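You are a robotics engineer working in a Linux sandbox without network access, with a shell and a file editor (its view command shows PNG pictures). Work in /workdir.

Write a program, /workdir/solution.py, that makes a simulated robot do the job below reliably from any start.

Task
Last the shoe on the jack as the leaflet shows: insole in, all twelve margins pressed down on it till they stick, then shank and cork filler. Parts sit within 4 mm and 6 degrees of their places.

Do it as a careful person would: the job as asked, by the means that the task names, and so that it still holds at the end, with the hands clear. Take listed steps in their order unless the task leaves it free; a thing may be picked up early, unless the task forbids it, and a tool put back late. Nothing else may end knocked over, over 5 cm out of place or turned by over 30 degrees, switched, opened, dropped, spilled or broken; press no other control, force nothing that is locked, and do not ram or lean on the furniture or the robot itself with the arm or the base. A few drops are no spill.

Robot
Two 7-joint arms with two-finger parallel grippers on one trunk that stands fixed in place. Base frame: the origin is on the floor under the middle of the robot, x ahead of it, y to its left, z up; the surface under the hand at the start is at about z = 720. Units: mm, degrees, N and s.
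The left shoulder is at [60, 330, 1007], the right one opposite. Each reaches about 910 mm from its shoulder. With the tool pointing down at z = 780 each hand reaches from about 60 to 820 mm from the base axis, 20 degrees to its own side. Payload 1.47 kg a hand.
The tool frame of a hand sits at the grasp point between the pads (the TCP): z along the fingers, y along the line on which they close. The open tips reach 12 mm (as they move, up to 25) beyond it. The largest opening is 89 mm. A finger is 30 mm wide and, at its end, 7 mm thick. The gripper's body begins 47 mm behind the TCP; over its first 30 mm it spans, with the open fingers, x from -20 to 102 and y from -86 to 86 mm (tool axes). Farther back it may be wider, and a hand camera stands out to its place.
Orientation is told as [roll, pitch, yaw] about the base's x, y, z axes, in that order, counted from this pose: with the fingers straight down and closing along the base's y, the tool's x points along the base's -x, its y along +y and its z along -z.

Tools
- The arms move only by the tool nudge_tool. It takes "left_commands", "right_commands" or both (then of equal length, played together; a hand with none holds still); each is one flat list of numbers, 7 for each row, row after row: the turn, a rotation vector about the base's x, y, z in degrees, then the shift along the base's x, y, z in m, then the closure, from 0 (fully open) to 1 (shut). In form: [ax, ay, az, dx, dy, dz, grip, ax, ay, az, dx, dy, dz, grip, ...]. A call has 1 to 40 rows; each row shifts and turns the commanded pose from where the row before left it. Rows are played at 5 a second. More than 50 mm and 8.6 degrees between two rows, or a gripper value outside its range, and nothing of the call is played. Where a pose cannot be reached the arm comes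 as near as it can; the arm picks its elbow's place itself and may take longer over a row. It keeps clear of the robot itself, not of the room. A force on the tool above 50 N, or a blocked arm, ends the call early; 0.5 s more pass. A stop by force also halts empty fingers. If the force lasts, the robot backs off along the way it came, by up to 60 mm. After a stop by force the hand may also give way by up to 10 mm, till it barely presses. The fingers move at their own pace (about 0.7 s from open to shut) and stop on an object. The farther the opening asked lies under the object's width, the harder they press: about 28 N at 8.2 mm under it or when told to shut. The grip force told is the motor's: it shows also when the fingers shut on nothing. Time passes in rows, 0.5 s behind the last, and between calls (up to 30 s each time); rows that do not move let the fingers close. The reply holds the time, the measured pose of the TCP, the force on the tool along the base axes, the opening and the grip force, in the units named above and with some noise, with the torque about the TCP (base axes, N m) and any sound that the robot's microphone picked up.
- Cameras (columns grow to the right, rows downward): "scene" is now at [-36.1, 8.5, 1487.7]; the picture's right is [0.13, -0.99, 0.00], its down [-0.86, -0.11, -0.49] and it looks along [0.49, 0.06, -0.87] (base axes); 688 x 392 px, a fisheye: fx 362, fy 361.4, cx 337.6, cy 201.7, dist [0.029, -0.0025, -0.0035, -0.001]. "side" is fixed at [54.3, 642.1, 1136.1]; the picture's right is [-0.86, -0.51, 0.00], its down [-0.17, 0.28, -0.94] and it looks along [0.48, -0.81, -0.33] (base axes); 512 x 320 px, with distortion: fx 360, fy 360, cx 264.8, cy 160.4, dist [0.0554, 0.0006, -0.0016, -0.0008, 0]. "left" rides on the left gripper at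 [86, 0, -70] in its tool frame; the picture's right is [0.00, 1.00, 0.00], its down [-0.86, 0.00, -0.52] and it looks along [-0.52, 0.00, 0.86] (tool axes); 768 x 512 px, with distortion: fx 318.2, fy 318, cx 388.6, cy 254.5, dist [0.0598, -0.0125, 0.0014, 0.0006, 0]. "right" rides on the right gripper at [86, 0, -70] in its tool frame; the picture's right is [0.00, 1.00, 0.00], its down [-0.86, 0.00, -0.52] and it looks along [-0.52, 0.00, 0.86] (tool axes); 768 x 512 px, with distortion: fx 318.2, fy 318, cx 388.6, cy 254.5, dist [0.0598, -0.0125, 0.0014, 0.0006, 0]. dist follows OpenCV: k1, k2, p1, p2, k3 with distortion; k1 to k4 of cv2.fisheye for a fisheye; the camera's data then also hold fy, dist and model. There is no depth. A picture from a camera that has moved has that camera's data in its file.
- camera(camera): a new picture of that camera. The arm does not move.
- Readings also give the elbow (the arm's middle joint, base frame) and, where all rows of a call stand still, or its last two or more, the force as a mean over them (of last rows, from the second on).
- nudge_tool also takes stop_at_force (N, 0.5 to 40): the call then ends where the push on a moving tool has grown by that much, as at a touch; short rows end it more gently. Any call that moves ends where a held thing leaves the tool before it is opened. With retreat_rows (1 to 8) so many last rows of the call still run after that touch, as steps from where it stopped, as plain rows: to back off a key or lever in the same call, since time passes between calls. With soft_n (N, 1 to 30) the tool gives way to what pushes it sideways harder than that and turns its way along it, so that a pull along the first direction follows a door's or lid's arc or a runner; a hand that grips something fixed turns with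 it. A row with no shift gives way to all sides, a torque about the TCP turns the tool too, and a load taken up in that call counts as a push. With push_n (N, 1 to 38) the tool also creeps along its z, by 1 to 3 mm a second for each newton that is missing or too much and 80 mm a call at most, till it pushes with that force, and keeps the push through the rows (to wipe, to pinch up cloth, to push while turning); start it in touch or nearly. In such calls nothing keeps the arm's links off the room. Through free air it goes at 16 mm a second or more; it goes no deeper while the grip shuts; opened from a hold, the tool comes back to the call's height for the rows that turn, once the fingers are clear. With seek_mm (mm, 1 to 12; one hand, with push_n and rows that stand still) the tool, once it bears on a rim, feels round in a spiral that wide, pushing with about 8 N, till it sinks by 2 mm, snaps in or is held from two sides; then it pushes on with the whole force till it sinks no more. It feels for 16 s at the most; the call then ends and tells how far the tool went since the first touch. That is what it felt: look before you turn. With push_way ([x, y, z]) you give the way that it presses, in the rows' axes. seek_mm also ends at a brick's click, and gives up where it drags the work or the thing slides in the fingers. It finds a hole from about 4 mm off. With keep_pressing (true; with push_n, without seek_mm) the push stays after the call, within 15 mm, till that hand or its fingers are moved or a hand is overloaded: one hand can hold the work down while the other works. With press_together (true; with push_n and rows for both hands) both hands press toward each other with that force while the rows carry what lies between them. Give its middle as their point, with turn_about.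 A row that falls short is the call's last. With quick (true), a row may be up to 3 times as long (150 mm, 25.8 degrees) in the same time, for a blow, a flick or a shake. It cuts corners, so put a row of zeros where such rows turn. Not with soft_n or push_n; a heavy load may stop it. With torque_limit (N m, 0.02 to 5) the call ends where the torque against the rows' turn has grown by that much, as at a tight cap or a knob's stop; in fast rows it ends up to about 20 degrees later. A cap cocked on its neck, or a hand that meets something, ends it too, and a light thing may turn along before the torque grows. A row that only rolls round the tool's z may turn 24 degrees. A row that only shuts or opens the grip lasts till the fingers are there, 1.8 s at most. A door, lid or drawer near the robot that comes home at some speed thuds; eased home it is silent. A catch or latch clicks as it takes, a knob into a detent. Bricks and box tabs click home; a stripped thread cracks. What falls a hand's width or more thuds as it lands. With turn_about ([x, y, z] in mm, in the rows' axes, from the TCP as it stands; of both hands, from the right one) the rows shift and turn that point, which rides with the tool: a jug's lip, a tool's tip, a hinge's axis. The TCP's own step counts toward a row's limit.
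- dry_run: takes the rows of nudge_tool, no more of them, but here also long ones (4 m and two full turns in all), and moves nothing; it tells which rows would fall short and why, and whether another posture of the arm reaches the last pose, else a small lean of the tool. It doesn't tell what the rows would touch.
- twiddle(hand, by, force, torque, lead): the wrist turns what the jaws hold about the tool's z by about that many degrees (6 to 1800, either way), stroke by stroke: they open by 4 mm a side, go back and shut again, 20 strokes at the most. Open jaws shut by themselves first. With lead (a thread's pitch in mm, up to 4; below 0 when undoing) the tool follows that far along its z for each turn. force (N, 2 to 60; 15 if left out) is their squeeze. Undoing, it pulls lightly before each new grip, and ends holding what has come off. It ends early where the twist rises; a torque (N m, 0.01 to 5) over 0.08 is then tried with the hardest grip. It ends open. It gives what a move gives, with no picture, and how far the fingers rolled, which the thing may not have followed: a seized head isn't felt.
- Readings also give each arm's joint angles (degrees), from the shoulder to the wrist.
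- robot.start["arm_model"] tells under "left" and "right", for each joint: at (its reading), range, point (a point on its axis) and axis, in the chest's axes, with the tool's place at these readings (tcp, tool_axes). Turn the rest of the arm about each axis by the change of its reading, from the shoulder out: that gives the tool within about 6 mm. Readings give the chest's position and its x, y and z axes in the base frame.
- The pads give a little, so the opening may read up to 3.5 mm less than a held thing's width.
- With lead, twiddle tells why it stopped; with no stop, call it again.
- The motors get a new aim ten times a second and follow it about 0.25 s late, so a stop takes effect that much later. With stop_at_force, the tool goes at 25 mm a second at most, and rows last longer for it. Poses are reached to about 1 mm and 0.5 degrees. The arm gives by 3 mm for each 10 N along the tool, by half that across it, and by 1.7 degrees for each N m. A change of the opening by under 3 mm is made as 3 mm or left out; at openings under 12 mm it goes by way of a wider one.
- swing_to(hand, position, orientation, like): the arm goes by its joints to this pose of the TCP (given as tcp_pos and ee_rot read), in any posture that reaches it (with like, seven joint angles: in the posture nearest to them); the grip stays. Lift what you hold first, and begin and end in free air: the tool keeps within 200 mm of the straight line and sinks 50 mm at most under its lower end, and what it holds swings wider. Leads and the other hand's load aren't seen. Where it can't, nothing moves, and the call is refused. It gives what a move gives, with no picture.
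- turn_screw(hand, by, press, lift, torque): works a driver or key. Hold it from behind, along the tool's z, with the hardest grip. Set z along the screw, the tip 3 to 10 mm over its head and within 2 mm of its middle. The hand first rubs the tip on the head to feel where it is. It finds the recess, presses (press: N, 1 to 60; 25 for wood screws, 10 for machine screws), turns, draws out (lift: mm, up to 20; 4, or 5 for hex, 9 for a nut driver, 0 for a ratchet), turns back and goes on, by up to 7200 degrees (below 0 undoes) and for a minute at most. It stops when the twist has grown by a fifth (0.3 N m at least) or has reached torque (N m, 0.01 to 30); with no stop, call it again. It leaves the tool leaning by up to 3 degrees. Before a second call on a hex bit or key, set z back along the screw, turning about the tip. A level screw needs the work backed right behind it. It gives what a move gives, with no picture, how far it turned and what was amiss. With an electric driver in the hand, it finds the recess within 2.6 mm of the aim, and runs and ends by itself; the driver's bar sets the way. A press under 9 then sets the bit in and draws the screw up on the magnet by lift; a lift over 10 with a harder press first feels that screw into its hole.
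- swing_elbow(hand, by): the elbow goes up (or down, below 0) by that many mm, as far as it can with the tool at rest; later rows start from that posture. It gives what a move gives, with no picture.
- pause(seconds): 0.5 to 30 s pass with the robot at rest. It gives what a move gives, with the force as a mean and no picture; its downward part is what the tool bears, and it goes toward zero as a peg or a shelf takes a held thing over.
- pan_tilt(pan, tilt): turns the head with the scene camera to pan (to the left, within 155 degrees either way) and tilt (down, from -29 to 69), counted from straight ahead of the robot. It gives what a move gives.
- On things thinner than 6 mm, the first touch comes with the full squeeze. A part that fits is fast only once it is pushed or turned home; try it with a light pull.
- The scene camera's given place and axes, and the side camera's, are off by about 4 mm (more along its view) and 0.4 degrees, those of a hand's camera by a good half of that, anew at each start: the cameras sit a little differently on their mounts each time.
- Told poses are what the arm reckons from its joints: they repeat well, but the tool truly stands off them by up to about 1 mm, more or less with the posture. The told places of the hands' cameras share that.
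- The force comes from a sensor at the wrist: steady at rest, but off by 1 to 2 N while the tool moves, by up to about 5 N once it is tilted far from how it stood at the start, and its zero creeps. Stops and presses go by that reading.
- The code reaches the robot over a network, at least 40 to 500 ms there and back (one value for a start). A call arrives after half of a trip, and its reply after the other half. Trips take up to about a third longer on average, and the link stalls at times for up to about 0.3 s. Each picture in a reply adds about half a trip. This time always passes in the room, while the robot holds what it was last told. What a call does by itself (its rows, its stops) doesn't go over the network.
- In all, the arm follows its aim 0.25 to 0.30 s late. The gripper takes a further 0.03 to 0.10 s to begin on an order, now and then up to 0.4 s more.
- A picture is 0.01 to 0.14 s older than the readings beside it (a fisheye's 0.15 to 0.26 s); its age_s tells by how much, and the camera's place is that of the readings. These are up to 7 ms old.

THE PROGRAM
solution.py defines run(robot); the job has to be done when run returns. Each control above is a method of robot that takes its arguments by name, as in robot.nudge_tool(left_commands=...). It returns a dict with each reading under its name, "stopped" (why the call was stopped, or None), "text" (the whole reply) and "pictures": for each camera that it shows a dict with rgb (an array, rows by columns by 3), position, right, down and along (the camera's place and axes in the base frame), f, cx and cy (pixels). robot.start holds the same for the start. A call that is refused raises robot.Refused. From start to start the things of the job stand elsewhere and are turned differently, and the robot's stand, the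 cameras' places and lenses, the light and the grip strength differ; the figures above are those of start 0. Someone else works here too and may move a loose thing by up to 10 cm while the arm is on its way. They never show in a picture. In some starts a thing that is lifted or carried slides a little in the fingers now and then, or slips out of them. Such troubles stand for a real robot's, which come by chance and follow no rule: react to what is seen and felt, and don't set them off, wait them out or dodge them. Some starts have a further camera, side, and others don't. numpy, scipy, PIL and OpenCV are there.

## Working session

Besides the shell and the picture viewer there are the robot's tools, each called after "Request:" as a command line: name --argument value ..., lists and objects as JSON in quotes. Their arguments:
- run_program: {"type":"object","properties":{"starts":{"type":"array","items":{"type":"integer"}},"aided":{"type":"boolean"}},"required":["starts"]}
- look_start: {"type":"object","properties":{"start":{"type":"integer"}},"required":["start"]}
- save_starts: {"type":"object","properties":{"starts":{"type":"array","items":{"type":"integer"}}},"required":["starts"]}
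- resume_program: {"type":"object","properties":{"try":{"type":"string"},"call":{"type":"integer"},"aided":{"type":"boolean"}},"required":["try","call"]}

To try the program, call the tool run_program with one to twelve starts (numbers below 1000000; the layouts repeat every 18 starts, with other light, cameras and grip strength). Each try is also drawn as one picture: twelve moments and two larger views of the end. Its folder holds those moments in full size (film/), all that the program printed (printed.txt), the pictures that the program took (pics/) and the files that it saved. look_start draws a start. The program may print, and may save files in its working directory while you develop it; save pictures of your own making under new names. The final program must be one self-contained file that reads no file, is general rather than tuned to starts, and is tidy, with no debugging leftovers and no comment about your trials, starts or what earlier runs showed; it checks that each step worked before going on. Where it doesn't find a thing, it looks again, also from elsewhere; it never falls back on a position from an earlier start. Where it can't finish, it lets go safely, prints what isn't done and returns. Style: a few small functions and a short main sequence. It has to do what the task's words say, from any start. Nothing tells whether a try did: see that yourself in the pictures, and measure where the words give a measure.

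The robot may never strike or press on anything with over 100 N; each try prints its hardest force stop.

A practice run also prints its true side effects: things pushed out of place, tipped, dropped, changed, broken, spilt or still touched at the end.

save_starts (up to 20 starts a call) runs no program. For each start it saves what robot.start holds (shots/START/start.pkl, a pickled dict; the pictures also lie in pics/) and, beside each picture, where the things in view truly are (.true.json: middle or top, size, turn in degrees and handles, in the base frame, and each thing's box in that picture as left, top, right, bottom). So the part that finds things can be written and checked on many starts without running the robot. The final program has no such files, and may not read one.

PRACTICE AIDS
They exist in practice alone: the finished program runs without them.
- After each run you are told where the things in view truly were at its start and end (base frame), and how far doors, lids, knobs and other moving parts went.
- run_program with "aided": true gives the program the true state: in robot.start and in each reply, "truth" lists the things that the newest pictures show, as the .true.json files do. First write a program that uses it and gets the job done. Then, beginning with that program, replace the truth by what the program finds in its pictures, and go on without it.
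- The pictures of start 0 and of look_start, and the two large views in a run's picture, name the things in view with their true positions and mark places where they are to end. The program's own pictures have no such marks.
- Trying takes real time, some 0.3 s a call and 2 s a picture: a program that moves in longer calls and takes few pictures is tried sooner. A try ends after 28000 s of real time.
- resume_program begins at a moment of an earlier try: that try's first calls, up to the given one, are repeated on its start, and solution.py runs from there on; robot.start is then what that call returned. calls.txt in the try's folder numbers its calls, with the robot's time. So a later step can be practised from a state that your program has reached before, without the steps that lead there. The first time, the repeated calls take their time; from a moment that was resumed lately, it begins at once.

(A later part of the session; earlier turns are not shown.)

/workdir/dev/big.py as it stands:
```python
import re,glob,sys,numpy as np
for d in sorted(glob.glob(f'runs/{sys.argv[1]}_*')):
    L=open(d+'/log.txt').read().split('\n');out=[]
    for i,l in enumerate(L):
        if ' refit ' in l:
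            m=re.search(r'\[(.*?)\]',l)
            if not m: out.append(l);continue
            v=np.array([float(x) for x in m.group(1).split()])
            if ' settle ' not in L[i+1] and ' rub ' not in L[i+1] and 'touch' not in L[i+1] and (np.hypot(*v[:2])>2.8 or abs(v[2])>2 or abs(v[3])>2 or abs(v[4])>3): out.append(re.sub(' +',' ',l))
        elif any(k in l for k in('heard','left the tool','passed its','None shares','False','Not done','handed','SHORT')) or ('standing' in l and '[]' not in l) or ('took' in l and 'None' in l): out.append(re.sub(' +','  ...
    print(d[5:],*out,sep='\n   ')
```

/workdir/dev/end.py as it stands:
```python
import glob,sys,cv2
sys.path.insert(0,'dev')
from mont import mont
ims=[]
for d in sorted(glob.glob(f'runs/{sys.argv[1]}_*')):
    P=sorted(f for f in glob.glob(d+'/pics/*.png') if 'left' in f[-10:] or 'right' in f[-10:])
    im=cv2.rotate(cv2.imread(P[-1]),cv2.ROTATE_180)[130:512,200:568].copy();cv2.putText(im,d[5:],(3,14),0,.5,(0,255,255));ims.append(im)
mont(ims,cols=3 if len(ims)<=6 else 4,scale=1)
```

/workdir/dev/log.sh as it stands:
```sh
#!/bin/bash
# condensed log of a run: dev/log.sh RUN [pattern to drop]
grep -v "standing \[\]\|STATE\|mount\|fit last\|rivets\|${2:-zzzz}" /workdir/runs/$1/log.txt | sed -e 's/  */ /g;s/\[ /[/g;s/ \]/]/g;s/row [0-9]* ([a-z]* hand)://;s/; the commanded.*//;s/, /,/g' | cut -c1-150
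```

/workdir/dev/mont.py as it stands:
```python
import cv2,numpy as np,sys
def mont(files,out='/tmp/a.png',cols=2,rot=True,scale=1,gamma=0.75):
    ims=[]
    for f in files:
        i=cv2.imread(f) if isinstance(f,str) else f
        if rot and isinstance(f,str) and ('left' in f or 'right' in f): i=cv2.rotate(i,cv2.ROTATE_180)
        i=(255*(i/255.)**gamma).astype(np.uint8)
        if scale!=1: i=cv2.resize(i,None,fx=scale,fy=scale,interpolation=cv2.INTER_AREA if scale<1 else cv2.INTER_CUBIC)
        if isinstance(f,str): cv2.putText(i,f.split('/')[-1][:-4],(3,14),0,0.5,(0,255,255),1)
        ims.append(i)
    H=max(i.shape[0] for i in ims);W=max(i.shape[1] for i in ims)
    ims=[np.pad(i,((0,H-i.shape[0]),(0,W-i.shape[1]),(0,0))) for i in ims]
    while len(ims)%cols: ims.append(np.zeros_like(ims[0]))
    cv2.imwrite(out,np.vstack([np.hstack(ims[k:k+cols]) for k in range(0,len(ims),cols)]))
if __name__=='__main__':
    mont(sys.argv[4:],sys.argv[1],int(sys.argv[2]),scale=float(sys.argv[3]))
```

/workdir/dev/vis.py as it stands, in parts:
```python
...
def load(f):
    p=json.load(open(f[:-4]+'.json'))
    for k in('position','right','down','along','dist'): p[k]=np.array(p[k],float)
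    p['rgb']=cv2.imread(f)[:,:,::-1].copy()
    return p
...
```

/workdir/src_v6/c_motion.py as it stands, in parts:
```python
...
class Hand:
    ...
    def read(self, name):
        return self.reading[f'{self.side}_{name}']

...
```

Request:
run_program --starts '[40027,40026,40021,40018,40022,40030]'

```text
start 40027: the program ran to its end; ended at 392 s after 231 calls; force stops 0; side effects: none; picture: runs/041_start40027/film.png
truly, at the start (base frame, mm): riveted insole board middle [372.0, 64.0, 754.0], turned -3.0 degrees; wooden shank middle [262.0, -201.0, 752.0], turned -6.0 degrees; cork filler middle [408.0, -217.0, 752.0], turned -6.0 degrees; jack shoe inner ball margin middle [462.0, 22.0, 849.0], turned to 102.0 degrees (shut 0.0, open 102.0); jack shoe inner toe margin middle [525.0, 14.0, 847.0], turned to 102.0 degrees (shut 0.0, open 102.0); jack shoe inner waist margin middle [393.0, 8.0, 848.0], turned to 102.0 degrees (shut 0.0, open 102.0); jack shoe toe tip margin middle [558.0, -22.0, 846.0], turned to 102.0 degrees (shut 0.0, open 102.0); jack shoe outer ball margin middle [464.0, -74.0, 848.0], turned to 102.0 degrees (shut 0.0, open 102.0); jack shoe outer toe margin middle [525.0, -58.0, 847.0], turned to 102.0 degrees (shut 0.0, open 102.0); jack shoe inner quarter margin middle [329.0, 9.0, 847.0], turned to 102.0 degrees (shut 0.0, open 102.0); jack shoe outer waist margin middle [393.0, -65.0, 847.0], turned to 102.0 degrees (shut 0.0, open 102.0); jack shoe outer quarter margin middle [328.0, -61.0, 846.0], turned to 102.0 degrees (shut 0.0, open 102.0); jack shoe inner heel corner margin middle [284.0, 6.0, 847.0], turned to 102.0 degrees (shut 0.0, open 102.0); jack shoe outer heel corner margin middle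 [284.0, -55.0, 847.0], turned to 102.0 degrees (shut 0.0, open 102.0); jack shoe heel back margin middle [266.0, -25.0, 847.0], turned to 102.0 degrees (shut 0.0, open 102.0); insole rest middle [372.0, 64.0, 735.0], turned -3.0 degrees
truly, at the end (base frame, mm): riveted insole board middle [412.0, -27.0, 838.0], turned 0.0 degrees; wooden shank middle [375.0, -29.0, 839.0], turned 0.0 degrees; cork filler middle [486.0, -27.0, 839.0], turned -1.0 degrees; filler rest middle [342.0, -210.0, 735.0], turned -6.0 degrees; jack shoe outer quarter margin middle [329.0, -48.0, 839.0], turned to 0.5 degrees (shut 0.0, open 102.0); jack shoe outer waist margin middle [394.0, -52.0, 839.0], turned to 0.5 degrees (shut 0.0, open 102.0); jack shoe outer heel corner margin middle [291.0, -43.0, 839.0], turned to 0.5 degrees (shut 0.0, open 102.0); jack shoe outer ball margin middle [464.0, -59.0, 839.0], turned to 0.5 degrees (shut 0.0, open 102.0); jack shoe heel back margin middle [280.0, -25.0, 839.0], turned to 0.5 degrees (shut 0.0, open 102.0); lasted black shoe middle [515.0, 590.0, 786.0], turned -90.0 degrees; jack shoe inner heel corner margin middle [291.0, -7.0, 839.0], turned to 0.5 degrees (shut 0.0, open 102.0); jack shoe inner quarter margin middle [328.0, -4.0, 839.0], turned to 0.5 degrees (shut 0.0, open 102.0); jack shoe inner waist margin middle [394.0, -7.0, 839.0], turned to 0.5 degrees (shut 0.0, open 102.0); jack shoe outer toe margin middle [520.0, -47.0, 839.0], turned to 0.5 degrees (shut 0.0, open 102.0); jack shoe inner ball margin middle [465.0, 7.0, 839.0], turned to 0.5 degrees (shut 0.0, open 102.0); soling cradle middle [515.0, 590.0, 754.0], turned -90.0 degrees
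truly, parts that move: jack shoe inner ball margin turns from 0 (shut) to 102 (open) degrees: 102 at the start, -0 to 102 on the way, 0.5 at the end; jack shoe inner toe margin turns from 0 (shut) to 102 (open) degrees: 102 at the start, -0 to 102 on the way, 0.5 at the end; jack shoe inner waist margin turns from 0 (shut) to 102 (open) degrees: 102 at the start, -0 to 102 on the way, 0.5 at the end; jack shoe toe tip margin turns from 0 (shut) to 102 (open) degrees: 102 at the start, -0 to 102 on the way, 0.5 at the end; jack shoe outer ball margin turns from 0 (shut) to 102 (open) degrees: 102 at the start, -0 to 102 on the way, 0.5 at the end; jack shoe outer toe margin turns from 0 (shut) to 102 (open) degrees: 102 at the start, -0 to 102 on the way, 0.5 at the end; jack shoe inner quarter margin turns from 0 (shut) to 102 (open) degrees: 102 at the start, -0 to 102 on the way, 0.5 at the end; jack shoe outer waist margin turns from 0 (shut) to 102 (open) degrees: 102 at the start, -0 to 102 on the way, 0.5 at the end
[]

start 40026: the program ran to its end; ended at 455 s after 231 calls; force stops 0; side effects: none; picture: runs/041_start40026/film.png
truly, at the start (base frame, mm): riveted insole board middle [586.0, 17.0, 754.0], turned -38.0 degrees; wooden shank middle [361.0, -118.0, 752.0], turned -22.0 degrees; cork filler middle [497.0, -174.0, 752.0], turned -22.0 degrees; jack shoe inner heel corner margin middle [488.0, 15.0, 847.0], turned to 102.0 degrees (shut 0.0, open 102.0); jack shoe heel back margin middle [453.0, 6.0, 847.0], turned to 102.0 degrees (shut 0.0, open 102.0); jack shoe outer heel corner margin middle [445.0, -28.0, 847.0], turned to 102.0 degrees (shut 0.0, open 102.0); jack shoe outer ball margin middle [559.0,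 -168.0, 848.0], turned to 102.0 degrees (shut 0.0, open 102.0); jack shoe inner quarter margin middle [522.0, -14.0, 847.0], turned to 102.0 degrees (shut 0.0, open 102.0); jack shoe outer toe margin middle [613.0, -201.0, 847.0], turned to 102.0 degrees (shut 0.0, open 102.0); jack shoe outer quarter margin middle [472.0, -63.0, 846.0], turned to 102.0 degrees (shut 0.0, open 102.0); jack shoe outer waist margin middle [515.0, -111.0, 847.0], turned to 102.0 degrees (shut 0.0, open 102.0); jack shoe toe tip margin middle [662.0, -198.0, 846.0], turned to 102.0 degrees (shut 0.0, open 102.0); jack shoe inner waist margin middle [566.0, -61.0, 848.0], turned to 102.0 degrees (shut 0.0, open 102.0); jack shoe inner toe margin middle [664.0, -149.0, 847.0], turned to 102.0 degrees (shut 0.0, open 102.0); jack shoe inner ball margin middle [625.0, -99.0, 849.0], turned to 102.0 degrees (shut 0.0, open 102.0); filler rest middle [435.0, -149.0, 735.0], turned -22.0 degrees
truly, at the end (base frame, mm): riveted insole board middle [556.0, -98.0, 838.0], turned -45.0 degrees; wooden shank middle [529.0, -73.0, 839.0], turned -45.0 degrees; cork filler middle [608.0, -149.0, 839.0], turned -45.0 degrees; jack shoe outer ball margin middle [569.0, -158.0, 839.0], turned to 0.5 degrees (shut 0.0, open 102.0); jack shoe outer waist margin middle [525.0, -103.0, 839.0], turned to 0.5 degrees (shut 0.0, open 102.0); filler rest middle [428.0, -157.0, 735.0], turned -24.0 degrees; jack shoe outer toe margin middle [617.0, -189.0, 839.0], turned to 0.5 degrees (shut 0.0, open 102.0); jack shoe outer quarter margin middle [481.0, -55.0, 839.0], turned to 0.5 degrees (shut 0.0, open 102.0); jack shoe outer heel corner margin middle [458.0, -24.0, 839.0], turned to 0.5 degrees (shut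 0.0, open 102.0); jack shoe inner waist margin middle [557.0, -72.0, 839.0], turned to 0.2 degrees (shut 0.0, open 102.0); jack shoe toe tip margin middle [653.0, -189.0, 839.0], turned to 0.5 degrees (shut 0.0, open 102.0); jack shoe heel back margin middle [463.0, -4.0, 839.0], turned to 0.5 degrees (shut 0.0, open 102.0); jack shoe inner ball margin middle [617.0, -112.0, 839.0], turned to 0.5 degrees (shut 0.0, open 102.0); jack shoe inner quarter margin middle [512.0, -22.0, 839.0], turned to 0.5 degrees (shut 0.0, open 102.0); jack shoe inner toe margin middle [652.0, -155.0, 839.0], turned to 0.5 degrees (shut 0.0, open 102.0); jack shoe inner heel corner margin middle [483.0, 2.0, 839.0], turned to 0.5 degrees (shut 0.0, open 102.0)
truly, parts that move: jack shoe inner heel corner margin turns from 0 (shut) to 102 (open) degrees: 102 at the start, -0 to 102 on the way, 0.5 at the end; jack shoe heel back margin turns from 0 (shut) to 102 (open) degrees: 102 at the start, -0 to 102 on the way, 0.5 at the end; jack shoe outer heel corner margin turns from 0 (shut) to 102 (open) degrees: 102 at the start, -0 to 102.6 on the way, 0.5 at the end; jack shoe outer ball margin turns from 0 (shut) to 102 (open) degrees: 102 at the start, -0 to 102 on the way, 0.5 at the end; jack shoe inner quarter margin turns from 0 (shut) to 102 (open) degrees: 102 at the start, -0 to 102 on the way, 0.5 at the end; jack shoe outer toe margin turns from 0 (shut) to 102 (open) degrees: 102 at the start, -0 to 102 on the way, 0.5 at the end; jack shoe outer quarter margin turns from 0 (shut) to 102 (open) degrees: 102 at the start, -0 to 102 on the way, 0.5 at the end; jack shoe outer waist margin turns from 0 (shut) to 102 (open) degrees: 102 at the start, -0 to 102 on the way, 0.5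 at the end
[]

start 40021: the program ran to its end; ended at 402 s after 244 calls; force stops 0; side effects: none; picture: runs/041_start40021/film.png
truly, at the start (base frame, mm): riveted insole board middle [731.0, 107.0, 754.0], turned -30.0 degrees; wooden shank middle [475.0, -101.0, 752.0], turned -16.0 degrees; cork filler middle [616.0, -143.0, 752.0], turned -16.0 degrees; jack shoe heel back margin middle [524.0, 77.0, 847.0], turned to 102.0 degrees (shut 0.0, open 102.0); jack shoe outer heel corner margin middle [515.0, 43.0, 847.0], turned to 102.0 degrees (shut 0.0, open 102.0); jack shoe inner heel corner margin middle [558.0, 86.0, 847.0], turned to 102.0 degrees (shut 0.0, open 102.0); jack shoe outer quarter margin middle [543.0, 7.0, 846.0], turned to 102.0 degrees (shut 0.0, open 102.0); jack shoe inner quarter margin middle [593.0, 57.0, 847.0], turned to 102.0 degrees (shut 0.0, open 102.0); jack shoe inner waist margin middle [637.0, 10.0, 848.0], turned to 102.0 degrees (shut 0.0, open 102.0); jack shoe outer waist margin middle [585.0, -41.0, 847.0], turned to 102.0 degrees (shut 0.0, open 102.0); jack shoe inner ball margin middle [696.0, -28.0, 849.0], turned to 102.0 degrees (shut 0.0, open 102.0); jack shoe outer ball margin middle [629.0, -98.0, 848.0], turned to 102.0 degrees (shut 0.0, open 102.0); jack shoe outer toe margin middle [684.0, -130.0, 847.0], turned to 102.0 degrees (shut 0.0, open 102.0); filler rest middle [552.0, -124.0, 735.0], turned -16.0 degrees; insole rest middle [731.0, 107.0, 735.0], turned -30.0 degrees; jack shoe inner toe margin middle [735.0, -79.0, 847.0], turned to 102.0 degrees (shut 0.0, open 102.0)
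truly, at the end (base frame, mm): riveted insole board middle [627.0, -27.0, 838.0], turned -45.0 degrees; wooden shank middle [600.0, -2.0, 839.0], turned -45.0 degrees; cork filler middle [679.0, -77.0, 839.0], turned -46.0 degrees; jack shoe heel back margin middle [534.0, 67.0, 839.0], turned to 0.5 degrees (shut 0.0, open 102.0); jack shoe inner heel corner margin middle [554.0, 73.0, 839.0], turned to 0.5 degrees (shut 0.0, open 102.0); jack shoe outer heel corner margin middle [528.0, 47.0, 839.0], turned to 0.5 degrees (shut 0.0, open 102.0); filler rest middle [533.0, -138.0, 735.0], turned -18.0 degrees
truly, parts that move: jack shoe heel back margin turns from 0 (shut) to 102 (open) degrees: 102 at the start, -0 to 102 on the way, 0.5 at the end; jack shoe outer heel corner margin turns from 0 (shut) to 102 (open) degrees: 102 at the start, -0 to 102.6 on the way, 0.5 at the end; jack shoe inner heel corner margin turns from 0 (shut) to 102 (open) degrees: 102 at the start, -0 to 103.5 on the way, 0.5 at the end; jack shoe outer quarter margin turns from 0 (shut) to 102 (open) degrees: 102 at the start, -0 to 102 on the way, 0.5 at the end; jack shoe inner quarter margin turns from 0 (shut) to 102 (open) degrees: 102 at the start, -0 to 102 on the way, 0.5 at the end; jack shoe inner waist margin turns from 0 (shut) to 102 (open) degrees: 102 at the start, -0 to 102 on the way, 0.5 at the end; jack shoe outer waist margin turns from 0 (shut) to 102 (open) degrees: 102 at the start, -0 to 102 on the way, 0.5 at the end; jack shoe inner ball margin turns from 0 (shut) to 102 (open) degrees: 102 at the start, -0 to 102 on the way, 0.5 at the end
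[]

start 40018: the program ran to its end; ended at 447 s after 252 calls; force stops 0; side effects: none; picture: runs/041_start40018/film.png
truly, at the start (base frame, mm): riveted insole board middle [496.0, 140.0, 754.0], turned 27.0 degrees; wooden shank middle [529.0, -75.0, 752.0], turned -21.0 degrees; cork filler middle [666.0, -129.0, 752.0], turned -21.0 degrees; jack shoe outer heel corner margin middle [434.0, -5.0, 847.0], turned to 102.0 degrees (shut 0.0, open 102.0); jack shoe outer quarter margin middle [478.0, -11.0, 846.0], turned to 102.0 degrees (shut 0.0, open 102.0); jack shoe inner heel corner margin middle [434.0, 56.0, 847.0], turned to 102.0 degrees (shut 0.0, open 102.0); jack shoe outer waist margin middle [543.0, -15.0, 847.0], turned to 102.0 degrees (shut 0.0, open 102.0); jack shoe heel back margin middle [416.0, 25.0, 847.0], turned to 102.0 degrees (shut 0.0, open 102.0); jack shoe inner quarter margin middle [479.0, 60.0, 847.0], turned to 102.0 degrees (shut 0.0, open 102.0); jack shoe outer ball margin middle [614.0, -24.0, 848.0], turned to 102.0 degrees (shut 0.0, open 102.0); jack shoe inner waist margin middle [543.0, 58.0, 848.0], turned to 102.0 degrees (shut 0.0, open 102.0); filler rest middle [603.0, -104.0, 735.0], turned -21.0 degrees; jack shoe inner ball margin middle [612.0, 72.0, 849.0], turned to 102.0 degrees (shut 0.0, open 102.0); jack shoe outer toe margin middle [675.0, -8.0, 847.0], turned to 102.0 degrees (shut 0.0, open 102.0); insole rest middle [496.0, 141.0, 735.0], turned 27.0 degrees; jack shoe inner toe margin middle [675.0, 64.0, 847.0], turned to 102.0 degrees (shut 0.0, open 102.0)
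truly, at the end (base frame, mm): riveted insole board middle [563.0, 25.0, 838.0], turned -1.0 degrees; wooden shank middle [525.0, 23.0, 839.0], turned -1.0 degrees; cork filler middle [634.0, 25.0, 839.0], turned 0.0 degrees; jack shoe inner heel corner margin middle [441.0, 43.0, 839.0], turned to 0.5 degrees (shut 0.0, open 102.0); jack shoe inner quarter margin middle [478.0, 46.0, 839.0], turned to 0.5 degrees (shut 0.0, open 102.0); jack shoe heel back margin middle [430.0, 25.0, 839.0], turned to 0.5 degrees (shut 0.0, open 102.0); jack shoe outer heel corner margin middle [441.0, 7.0, 839.0], turned to 0.5 degrees (shut 0.0, open 102.0); insole rest middle [496.0, 141.0, 735.0], turned 27.0 degrees; jack shoe inner waist margin middle [544.0, 43.0, 839.0], turned to 0.5 degrees (shut 0.0, open 102.0); jack shoe outer quarter margin middle [479.0, 2.0, 839.0], turned to 0.5 degrees (shut 0.0, open 102.0)
truly, parts that move: jack shoe outer heel corner margin turns from 0 (shut) to 102 (open) degrees: 102 at the start, -0 to 102 on the way, 0.5 at the end; jack shoe outer quarter margin turns from 0 (shut) to 102 (open) degrees: 102 at the start, -0 to 102 on the way, 0.5 at the end; jack shoe inner heel corner margin turns from 0 (shut) to 102 (open) degrees: 102 at the start, -0 to 102 on the way, 0.5 at the end; jack shoe outer waist margin turns from 0 (shut) to 102 (open) degrees: 102 at the start, -0 to 107.6 on the way, 0.5 at the end; jack shoe heel back margin turns from 0 (shut) to 102 (open) degrees: 102 at the start, -0 to 102 on the way, 0.5 at the end; jack shoe inner quarter margin turns from 0 (shut) to 102 (open) degrees: 102 at the start, -0 to 102 on the way, 0.5 at the end; jack shoe outer ball margin turns from 0 (shut) to 102 (open) degrees: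 102 at the start, -0 to 102 on the way, 0.5 at the end; jack shoe inner waist margin turns from 0 (shut) to 102 (open) degrees: 102 at the start, -0 to 109.2 on the way, 0.5 at the end
[]

start 40022: the program ran to its end; ended at 329 s after 226 calls; force stops 0; side effects: none; picture: runs/041_start40022/film.png
truly, at the start (base frame, mm): riveted insole board middle [458.0, 168.0, 754.0], turned -10.0 degrees; wooden shank middle [414.0, -150.0, 752.0], turned -25.0 degrees; cork filler middle [547.0, -213.0, 752.0], turned -25.0 degrees; jack shoe inner heel corner margin middle [384.0, 6.0, 847.0], turned to 102.0 degrees (shut 0.0, open 102.0); jack shoe inner quarter margin middle [429.0, 9.0, 847.0], turned to 102.0 degrees (shut 0.0, open 102.0); jack shoe heel back margin middle [366.0, -25.0, 847.0], turned to 102.0 degrees (shut 0.0, open 102.0); jack shoe inner waist margin middle [493.0, 8.0, 848.0], turned to 102.0 degrees (shut 0.0, open 102.0); jack shoe outer heel corner margin middle [384.0, -55.0, 847.0], turned to 102.0 degrees (shut 0.0, open 102.0); jack shoe outer quarter margin middle [428.0, -61.0, 846.0], turned to 102.0 degrees (shut 0.0, open 102.0); jack shoe outer waist margin middle [493.0, -65.0, 847.0], turned to 102.0 degrees (shut 0.0, open 102.0); jack shoe inner ball margin middle [562.0, 22.0, 849.0], turned to 102.0 degrees (shut 0.0, open 102.0); jack shoe outer ball margin middle [564.0, -74.0, 848.0], turned to 102.0 degrees (shut 0.0, open 102.0); filler rest middle [486.0, -184.0, 735.0], turned -25.0 degrees; jack shoe inner toe margin middle [625.0, 14.0, 847.0], turned to 102.0 degrees (shut 0.0, open 102.0); jack shoe outer toe margin middle [625.0, -58.0, 847.0], turned to 102.0 degrees (shut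 0.0, open 102.0); insole rest middle [458.0, 169.0, 735.0], turned -10.0 degrees
truly, at the end (base frame, mm): riveted insole board middle [513.0, -24.0, 838.0], turned 0.0 degrees; wooden shank middle [476.0, -27.0, 839.0], turned 0.0 degrees; cork filler middle [586.0, -24.0, 839.0], turned 0.0 degrees; jack shoe outer heel corner margin middle [391.0, -43.0, 839.0], turned to 0.6 degrees (shut 0.0, open 102.0); jack shoe outer quarter margin middle [429.0, -48.0, 839.0], turned to 0.5 degrees (shut 0.0, open 102.0); jack shoe heel back margin middle [380.0, -25.0, 839.0], turned to 0.5 degrees (shut 0.0, open 102.0); insole rest middle [458.0, 169.0, 735.0], turned -10.0 degrees; filler rest middle [486.0, -184.0, 735.0], turned -25.0 degrees; jack shoe outer waist margin middle [494.0, -52.0, 839.0], turned to 0.5 degrees (shut 0.0, open 102.0); jack shoe inner heel corner margin middle [391.0, -7.0, 839.0], turned to 0.5 degrees (shut 0.0, open 102.0); jack shoe inner quarter margin middle [428.0, -4.0, 839.0], turned to 0.5 degrees (shut 0.0, open 102.0); jack shoe outer ball margin middle [564.0, -59.0, 839.0], turned to 0.5 degrees (shut 0.0, open 102.0); jack shoe inner waist margin middle [494.0, -7.0, 839.0], turned to 0.5 degrees (shut 0.0, open 102.0)
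truly, parts that move: jack shoe inner heel corner margin turns from 0 (shut) to 102 (open) degrees: 102 at the start, -0 to 102 on the way, 0.5 at the end; jack shoe inner quarter margin turns from 0 (shut) to 102 (open) degrees: 102 at the start, -0 to 102 on the way, 0.5 at the end; jack shoe heel back margin turns from 0 (shut) to 102 (open) degrees: 102 at the start, -0 to 102 on the way, 0.5 at the end; jack shoe inner waist margin turns from 0 (shut) to 102 (open) degrees: 102 at the start, -0 to 115.9 on the way, 0.5 at the end; jack shoe outer heel corner margin turns from 0 (shut) to 102 (open) degrees: 102 at the start, -0 to 102 on the way, 0.6 at the end; jack shoe outer quarter margin turns from 0 (shut) to 102 (open) degrees: 102 at the start, -0 to 102 on the way, 0.5 at the end; jack shoe outer waist margin turns from 0 (shut) to 102 (open) degrees: 102 at the start, -0 to 113.9 on the way, 0.5 at the end; jack shoe inner ball margin turns from 0 (shut) to 102 (open) degrees: 102 at the start, -0 to 102 on the way, 0.5 at the end
[]

start 40030: the program ran to its end; ended at 354 s after 217 calls; force stops 0; side effects: none; picture: runs/041_start40030/film.png
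truly, at the start (base frame, mm): riveted insole board middle [516.0, 160.0, 754.0], turned 16.0 degrees; wooden shank middle [429.0, -146.0, 752.0], turned -24.0 degrees; cork filler middle [563.0, -206.0, 752.0], turned -24.0 degrees; jack shoe inner heel corner margin middle [384.0, 6.0, 847.0], turned to 102.0 degrees (shut 0.0, open 102.0); jack shoe inner quarter margin middle [429.0, 9.0, 847.0], turned to 102.0 degrees (shut 0.0, open 102.0); jack shoe heel back margin middle [366.0, -25.0, 847.0], turned to 102.0 degrees (shut 0.0, open 102.0); jack shoe inner waist margin middle [493.0, 8.0, 848.0], turned to 102.0 degrees (shut 0.0, open 102.0); jack shoe outer ball margin middle [564.0, -74.0, 848.0], turned to 102.0 degrees (shut 0.0, open 102.0); jack shoe outer heel corner margin middle [384.0, -55.0, 847.0], turned to 102.0 degrees (shut 0.0, open 102.0); jack shoe outer quarter margin middle [428.0, -61.0, 846.0], turned to 102.0 degrees (shut 0.0, open 102.0); jack shoe outer toe margin middle [625.0, -58.0, 847.0], turned to 102.0 degrees (shut 0.0, open 102.0); jack shoe outer waist margin middle [493.0, -65.0, 847.0], turned to 102.0 degrees (shut 0.0, open 102.0); jack shoe inner ball margin middle [562.0, 22.0, 849.0], turned to 102.0 degrees (shut 0.0, open 102.0); filler rest middle [502.0, -179.0, 735.0], turned -24.0 degrees; jack shoe toe tip margin middle [658.0, -22.0, 846.0], turned to 102.0 degrees (shut 0.0, open 102.0); jack shoe inner toe margin middle [625.0, 14.0, 847.0], turned to 102.0 degrees (shut 0.0, open 102.0)
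truly, at the end (base frame, mm): riveted insole board middle [513.0, -25.0, 838.0], turned -1.0 degrees; wooden shank middle [475.0, -27.0, 839.0], turned -1.0 degrees; cork filler middle [584.0, -25.0, 839.0], turned 0.0 degrees; jack shoe outer heel corner margin middle [391.0, -43.0, 839.0], turned to 0.5 degrees (shut 0.0, open 102.0); jack shoe outer quarter margin middle [429.0, -48.0, 839.0], turned to 0.5 degrees (shut 0.0, open 102.0); jack shoe heel back margin middle [380.0, -25.0, 839.0], turned to 0.5 degrees (shut 0.0, open 102.0); jack shoe outer waist margin middle [494.0, -52.0, 839.0], turned to 0.5 degrees (shut 0.0, open 102.0); filler rest middle [502.0, -179.0, 735.0], turned -24.0 degrees; jack shoe inner heel corner margin middle [391.0, -7.0, 839.0], turned to 0.5 degrees (shut 0.0, open 102.0); jack shoe inner quarter margin middle [428.0, -4.0, 839.0], turned to 0.5 degrees (shut 0.0, open 102.0); insole rest middle [516.0, 161.0, 735.0], turned 16.0 degrees; jack shoe outer ball margin middle [564.0, -59.0, 839.0], turned to 0.6 degrees (shut 0.0, open 102.0); jack shoe inner waist margin middle [494.0, -7.0, 839.0], turned to 0.5 degrees (shut 0.0, open 102.0)
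truly, parts that move: jack shoe inner heel corner margin turns from 0 (shut) to 102 (open) degrees: 102 at the start, -0 to 102 on the way, 0.5 at the end; jack shoe inner quarter margin turns from 0 (shut) to 102 (open) degrees: 102 at the start, -0 to 102 on the way, 0.5 at the end; jack shoe heel back margin turns from 0 (shut) to 102 (open) degrees: 102 at the start, -0 to 102 on the way, 0.5 at the end; jack shoe inner waist margin turns from 0 (shut) to 102 (open) degrees: 102 at the start, -0 to 111.1 on the way, 0.5 at the end; jack shoe outer ball margin turns from 0 (shut) to 102 (open) degrees: 102 at the start, -0 to 102 on the way, 0.6 at the end; jack shoe outer heel corner margin turns from 0 (shut) to 102 (open) degrees: 102 at the start, -0 to 102 on the way, 0.5 at the end; jack shoe outer quarter margin turns from 0 (shut) to 102 (open) degrees: 102 at the start, -0 to 102 on the way, 0.5 at the end; jack shoe outer toe margin turns from 0 (shut) to 102 (open) degrees: 102 at the start, -0 to 102.2 on the way, 0.6 at the end
[]
```

```bash
cd /workdir; python3 dev/big.py 041; for d in runs/041_*; do tail -1 $d/log.txt; done; python3 dev/end.py 041
```

```text
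041_start40018
    249 SHORT ['row 1 (row 1: the arm is stretched; short by 6.0 mm and 0.0 degrees)']
041_start40021
041_start40022
041_start40026
    19 SHORT ['row 12 (row 12: the arm is stretched; short by 4.0 mm and 0.0 degrees)']
   47 refit insole [-0.4 -0.5 -4.4 -0.2 2.9 -0.4]
041_start40027
041_start40030
   191 refit cork filler [ 0.9 1.7 -2.3 -0.9 -1.2 4.3]
  249 t 441.0 right [670.5, 23.7, 919.5] [0.1, -0.1, -0.1] F [0.8, 0.1, 0.1] w 88.8  
241 settle cork filler True
223 settle cork filler True
228 settle cork filler True
228 settle cork filler True
214 settle cork filler True
```

View /tmp/a.png

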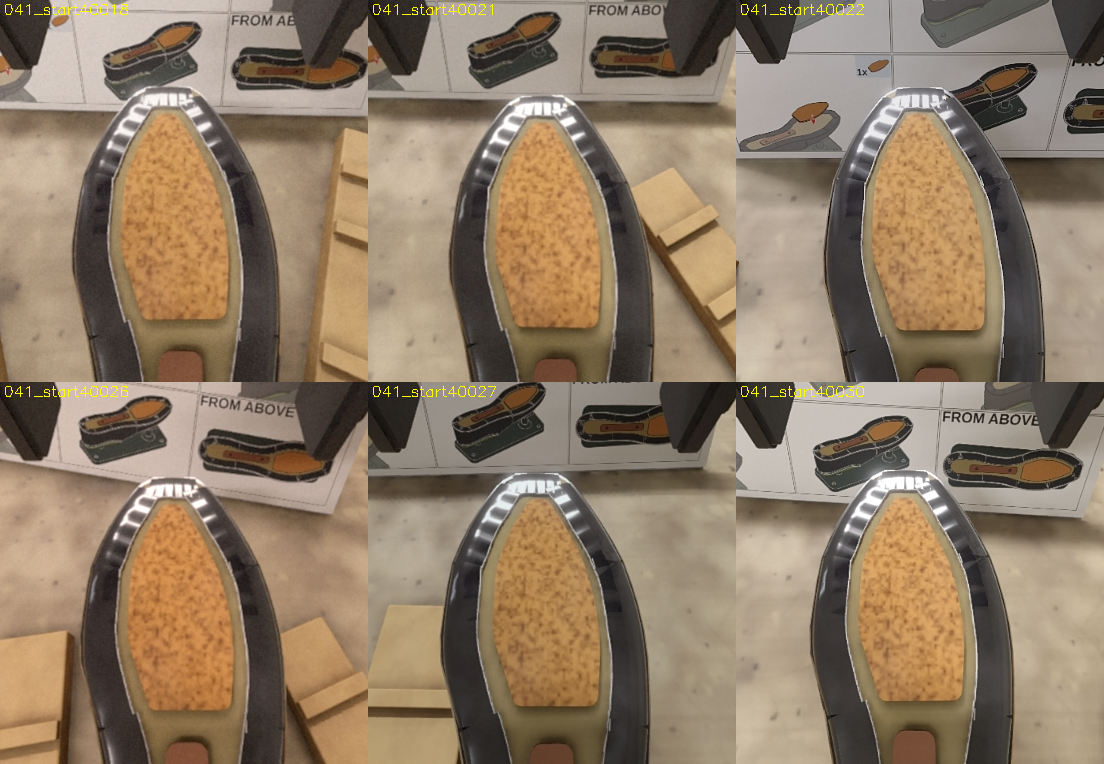

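View /workdir/runs/041_start40027/film.png

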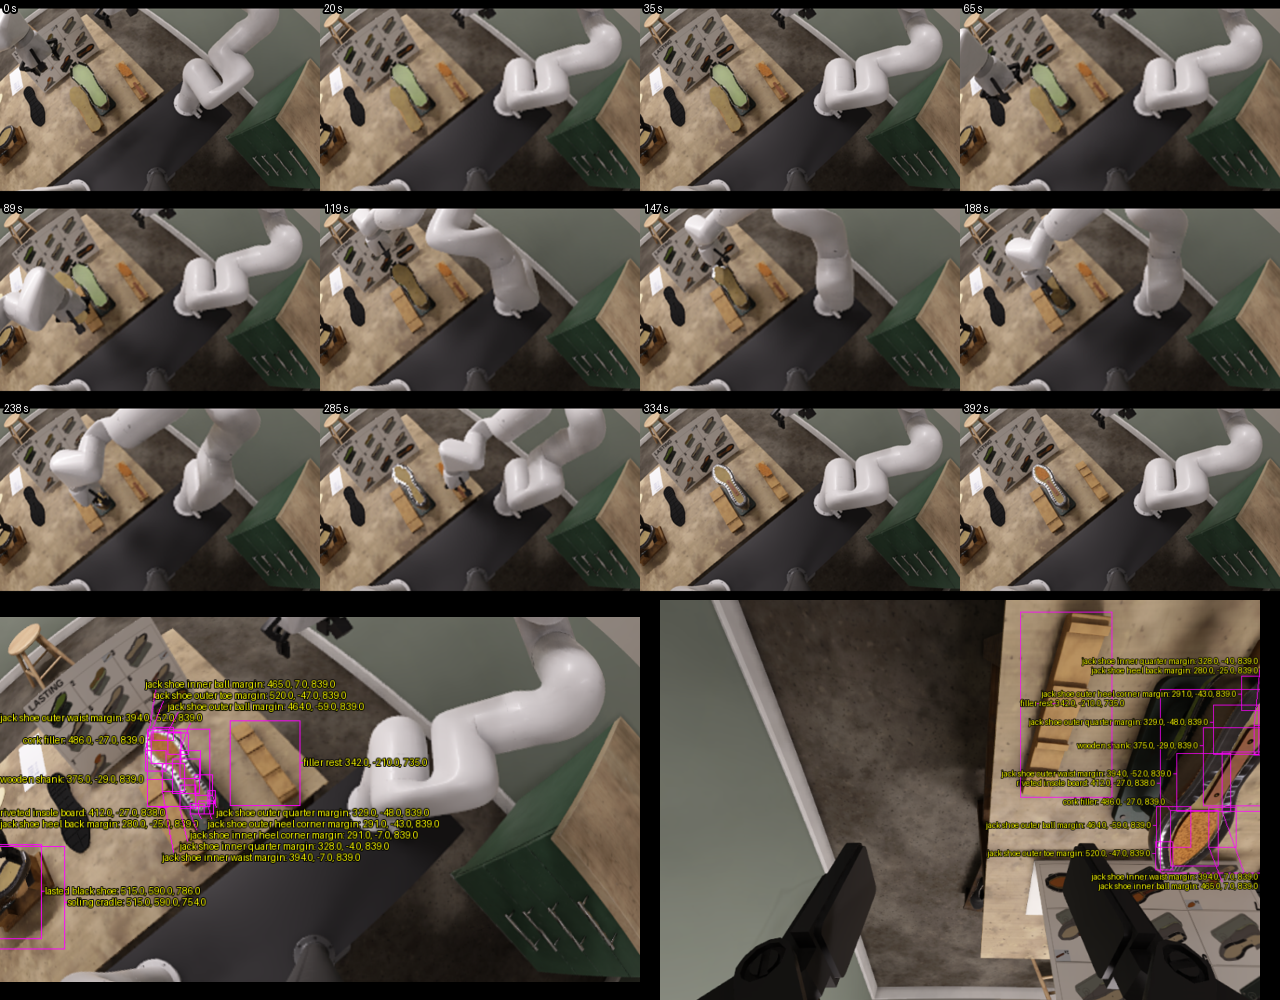

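```bash
cd /workdir; ls runs/041_start40027; bash dev/log.sh 041_start40027 | head -80
```

```text
calls.txt
film
film.png
fits.pkl
log.txt
pics
printed.txt
solution.py
states.pkl
34 recognise insole up [372.5 63. 753.7 -3. -0.3 -0.3] shares 0.97 0.49 2 
35 plan left -110 0 shift [-5. 5.] at [-41.5 88.7 -2.6] clear 9.2 
 39 t 55.7 left [337.4,63.6,777.6] [-10.1,-0.4,-3.2] F [0.0,0.2,1.0] w 0.0  touch 
 40 t 58.5 left [337.5,63.5,777.3] [-10.1,-0.4,-3.2] F [-0.4,0.5,3.2] w 0.0 
 41 t 60.3 left [332.4,68.0,777.3] [-10.1,-0.5,-3.2] F [1.1,-0.9,2.9] w 0.0 
42 rub [337. 63.4 779.2 -3. -0.4 -10.] 3 [-5. 5. -0. 0. 0. 0.]
48 recognise insole up [369.4 65.6 753.7 -3.3 -0.3 0.] shares 0.91 0.39 2 
49 plan left -110 0 shift None at [-44.6 91.3 -2.8] clear 13.4 
52 fit insole [369.9 65.2 753.4 -3.4 -0.1 0.4] share 0.90 
52 refit insole [0.5 -0.4 -0.4 -0.1 0.3 0.4]
57 fit insole [371.3 66.8 772.5 -2.7 -0.3 -0.1] share 0.70 
57 refit insole [1.3 1.1 0.1 0.7 -0.3 -0.5]
59 fit insole [370.5 66.2 915.2 -2.7 -0.4 -0.7] share 0.71 
59 refit insole [-1.1 0.2 -0.5 -0.1 -0.1 -0.6]
59 took insole w 60.3 [110.2 3.9 -9.6 2.1 -0.7 -0.7]
62 fit insole [414. -26.4 923.7 -0.5 0.1 0.] share 0.73 
62 refit insole [-0.3 0.5 0.3 -0. 0.1 -0.1]
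64 fit insole [413.7 -26.7 865.8 -0.5 0.1 0.8] share 0.70 
64 refit insole [-0. -0.8 0.4 0. -0. 0.7]
 65 t 102.8 left [303.8,-26.1,875.8] [0.7,0.7,-2.6] F [0.2,0.0,0.9] w 60.3  touch 
67 put insole True place [413.9 -26. 837.4 -0.4 -0. 0.]
70 fit insole [412.9 -26.9 835. -0.6 -0.7 3.1] share 0.78 
70 refit insole [-1. -0.9 -2.4 -0.1 -0.7 3.1]
70 settle insole True
156 fit insole [412.2 -26.4 837.4 -0.5 -0. 0.] share 0.71 
165 recognise shank up [263.1 -202. 753.7 -6.3 -0.3 -6.8] shares 0.96 0.00 1 
166 plan right 0 0 shift None at [-148.8 -177.1 -5.9] clear 89.3 
169 fit shank [262.4 -200.7 753.9 -6.2 -0.2 -4.8] share 0.94 
169 refit shank [-0.8 1.2 0.4 0.1 0. 2.]
174 fit shank [262.5 -200.9 773.9 -6.1 -0.3 -3.5] share 0.74 
174 refit shank [0.5 0.2 -0.2 0.1 -0.1 1.3]
176 fit shank [262.9 -199.6 911.9 -6. -0.4 -2.9] share 0.74 
176 refit shank [-0.5 0.3 0.7 0. -0.1 0.7]
176 took shank w 15.9 [-0.3 0.4 -13. -0.2 -0.4 -2.9]
179 fit shank [374.1 -29.2 891.2 -0.6 -0.2 0.4] share 0.78 
179 refit shank [-0.2 -0.1 -0.4 -0.1 -0. 0.4]
181 fit shank [375.8 -29.1 857.4 -0.6 0.4 0.4] share 0.81 
181 refit shank [0.2 -0. 0. 0. 0.4 0.3]
 182 t 312.0 right [376.3,-29.0,865.1] [2.7,0.4,-0.4] F [0.7,1.6,0.7] w 15.6  touch 
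184 put shank True place [375.2 -28.8 841.4 -0.5 -0. 0.]
 187 t 322.9 right [374.4,-28.3,865.9] [-0.2,0.1,0.1] F [0.5,0.4,0.7] w 0.0  touch 
 188 t 325.8 right [374.7,-28.0,865.8] [-0.1,0.0,0.1] F [0.4,0.7,3.4] w 0.0 
189 rub [375.2 -28.8 866.4 0.1 0. 0.] 4 None
192 fit shank [375.4 -28.2 840.6 -0.3 -0.5 -0.5] share 0.96 
192 refit shank [0.2 0.6 -0.8 0.1 -0.5 -0.5]
192 settle shank True
201 recognise cork filler up [409.5 -217.5 752.7 -5.9 -0.4 -1.7] shares 1.00 0.72 2 
202 plan right -7 0 shift None at [-2.2 -191.5 -5.5] clear 78.7 
205 fit cork filler [409.1 -216.4 753.9 -6.1 0.2 0.5] share 0.97 
205 refit cork filler [-0.5 1. 1.2 -0.1 0.6 2.2]
210 fit cork filler [408.3 -216.3 772.7 -6. -1.6 0.5] share 0.87 
210 refit cork filler [-0.3 -0.3 -0.8 0.1 -1.9 -0.]
212 fit cork filler [408.9 -216.8 913.3 -6.1 -1.5 0.4] share 0.90 
212 refit cork filler [0.2 0.4 0.4 -0.1 0.1 -0.1]
212 took cork filler w 47.1 [7.4 0. -12.1 -2.5 -1.6 0.3]
215 fit cork filler [486.4 -24.9 891.5 0. 0.1 -0.2] share 0.93 
215 refit cork filler [-0.2 -0.2 -0.4 0.2 -0.1 -0.1]
217 fit cork filler [486.3 -26.2 857.8 -0.4 -0.6 -0.6] share 0.97 
217 refit cork filler [-0.4 0.1 0.2 -0. -0.3 -0.8]
 218 t 369.2 right [480.0,-26.3,864.3] [0.0,1.4,1.9] F [0.5,0.7,0.9] w 47.1  touch 
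220 put cork filler True place [486.1 -25.6 841.4 -0.4 -0. 0.]
 223 t 381.1 right [486.0,-25.6,865.9] [0.3,0.0,1.8] F [0.8,0.5,0.3] w 0.0  touch 
 224 t 383.9 right [486.2,-25.6,865.8] [0.3,-0.1,1.8] F [-0.8,-0.6,4.1] w 0.0 
225 rub [486.1 -25.6 866.4 1.9 0. 0.] 4 None
228 fit cork filler [485.8 -26.6 841. -0.9 -1.2 1.6] share 0.99 
228 refit cork filler [-0.3 -1. -0.4 -0.5 -1.2 1.6]
228 settle cork filler True
```

```bash
cd /workdir
cat > dev/moved.py <<'EOF'
# first recognised place of each part against the layout's true place
import glob,json,re,sys,numpy as np
N={'insole':'riveted insole board','shank':'wooden shank','cork filler':'cork filler'}
def truth(l):
    T={}
    for s in (l,l+18):
        for f in glob.glob(f'shots/{s}/pics/*.true.json'):
            j=json.load(open(f));j=j if isinstance(j,list) else j.get('things',j)
            for t in j: T.setdefault(t['name'],t)
    return T
n=0
for d in sorted(sum((glob.glob(f'runs/{p}_*') for p in sys.argv[1:]),[])):
    try: L=open(d+'/log.txt').read().split('\n')
    except: continue
    s=int(d.split('start')[1]);T=truth(s%18);seen=set();out=[];n+=1
    for l in L:
        m=re.match(r'(\d+) recognise (insole|shank|cork filler) (up|DOWN) \[(.*?)\]',l)
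        if m and m.group(2) not in seen:
            seen.add(m.group(2));v=np.array([float(x) for x in m.group(4).split()]);t=T[N[m.group(2)]]
            e=v[:2]-t['centre'][:2]
            if np.hypot(*e)>4: out.append((m.group(2),e.round(0)))
    if out: print(d,s%18,out)
print(n,'runs')
EOF
python3 dev/moved.py 022 024 026 027 033 034 039 040 041
```

```text
runs/033_start10013 5 [('cork filler', array([ -7., -19.]))]
runs/033_start10019 11 [('cork filler', array([ 1., -7.]))]
runs/040_start30011 5 [('cork filler', array([-11., -18.]))]
55 runs
```

```bash
cd /workdir; for p in 033 034 039 040 041; do python3 dev/big.py $p | grep -v "SHORT" | awk '/^0/{h=$0;next}{if(h){print h;h=""};print}'; done
```

```text
034_start10016
   185 refit cork filler [-0.9 0.8 2.6 0.1 0.7 0.7]
034_start10025
   192 refit cork filler [-8.2 -0.3 -0.4 0.1 0.2 0.2]
039_start20010
   165 refit shank [-0.1 -0.9 -2.7 0.1 -0.3 0.4]
   210 refit cork filler [-4.3 -0. -0.1 -0.3 0.9 -1.4]
039_start20011
   45 refit insole [ -0.7 -0.4 -14.6 -0.1 8.4 -0.1]
039_start20015
   191 refit cork filler [ 3.2 -0. -1.6 -0.2 -0.5 3.1]
040_start30006
   215 refit cork filler [-6.8 -1.4 -0.8 -0.5 1.3 3.3]
040_start30014
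   196 refit cork filler [ 32.3 -1.5 -13.9 3.4 5.6 9.4]
   198 refit cork filler [-14.9 0.5 4.5 -0.7 -2.5 3.8]
   201 refit cork filler [-17.9 5.2 5.8 -1.8 -4. -11.8]
040_start30018
   206 refit cork filler [ 0.3 -0.4 -2.3 -0.5 -0.8 3. ]
040_start30019
   37 took insole w 68.0 None
   46 took insole w 68.0 None
041_start40026
   47 refit insole [-0.4 -0.5 -4.4 -0.2 2.9 -0.4]
041_start40030
   191 refit cork filler [ 0.9 1.7 -2.3 -0.9 -1.2 4.3]
```

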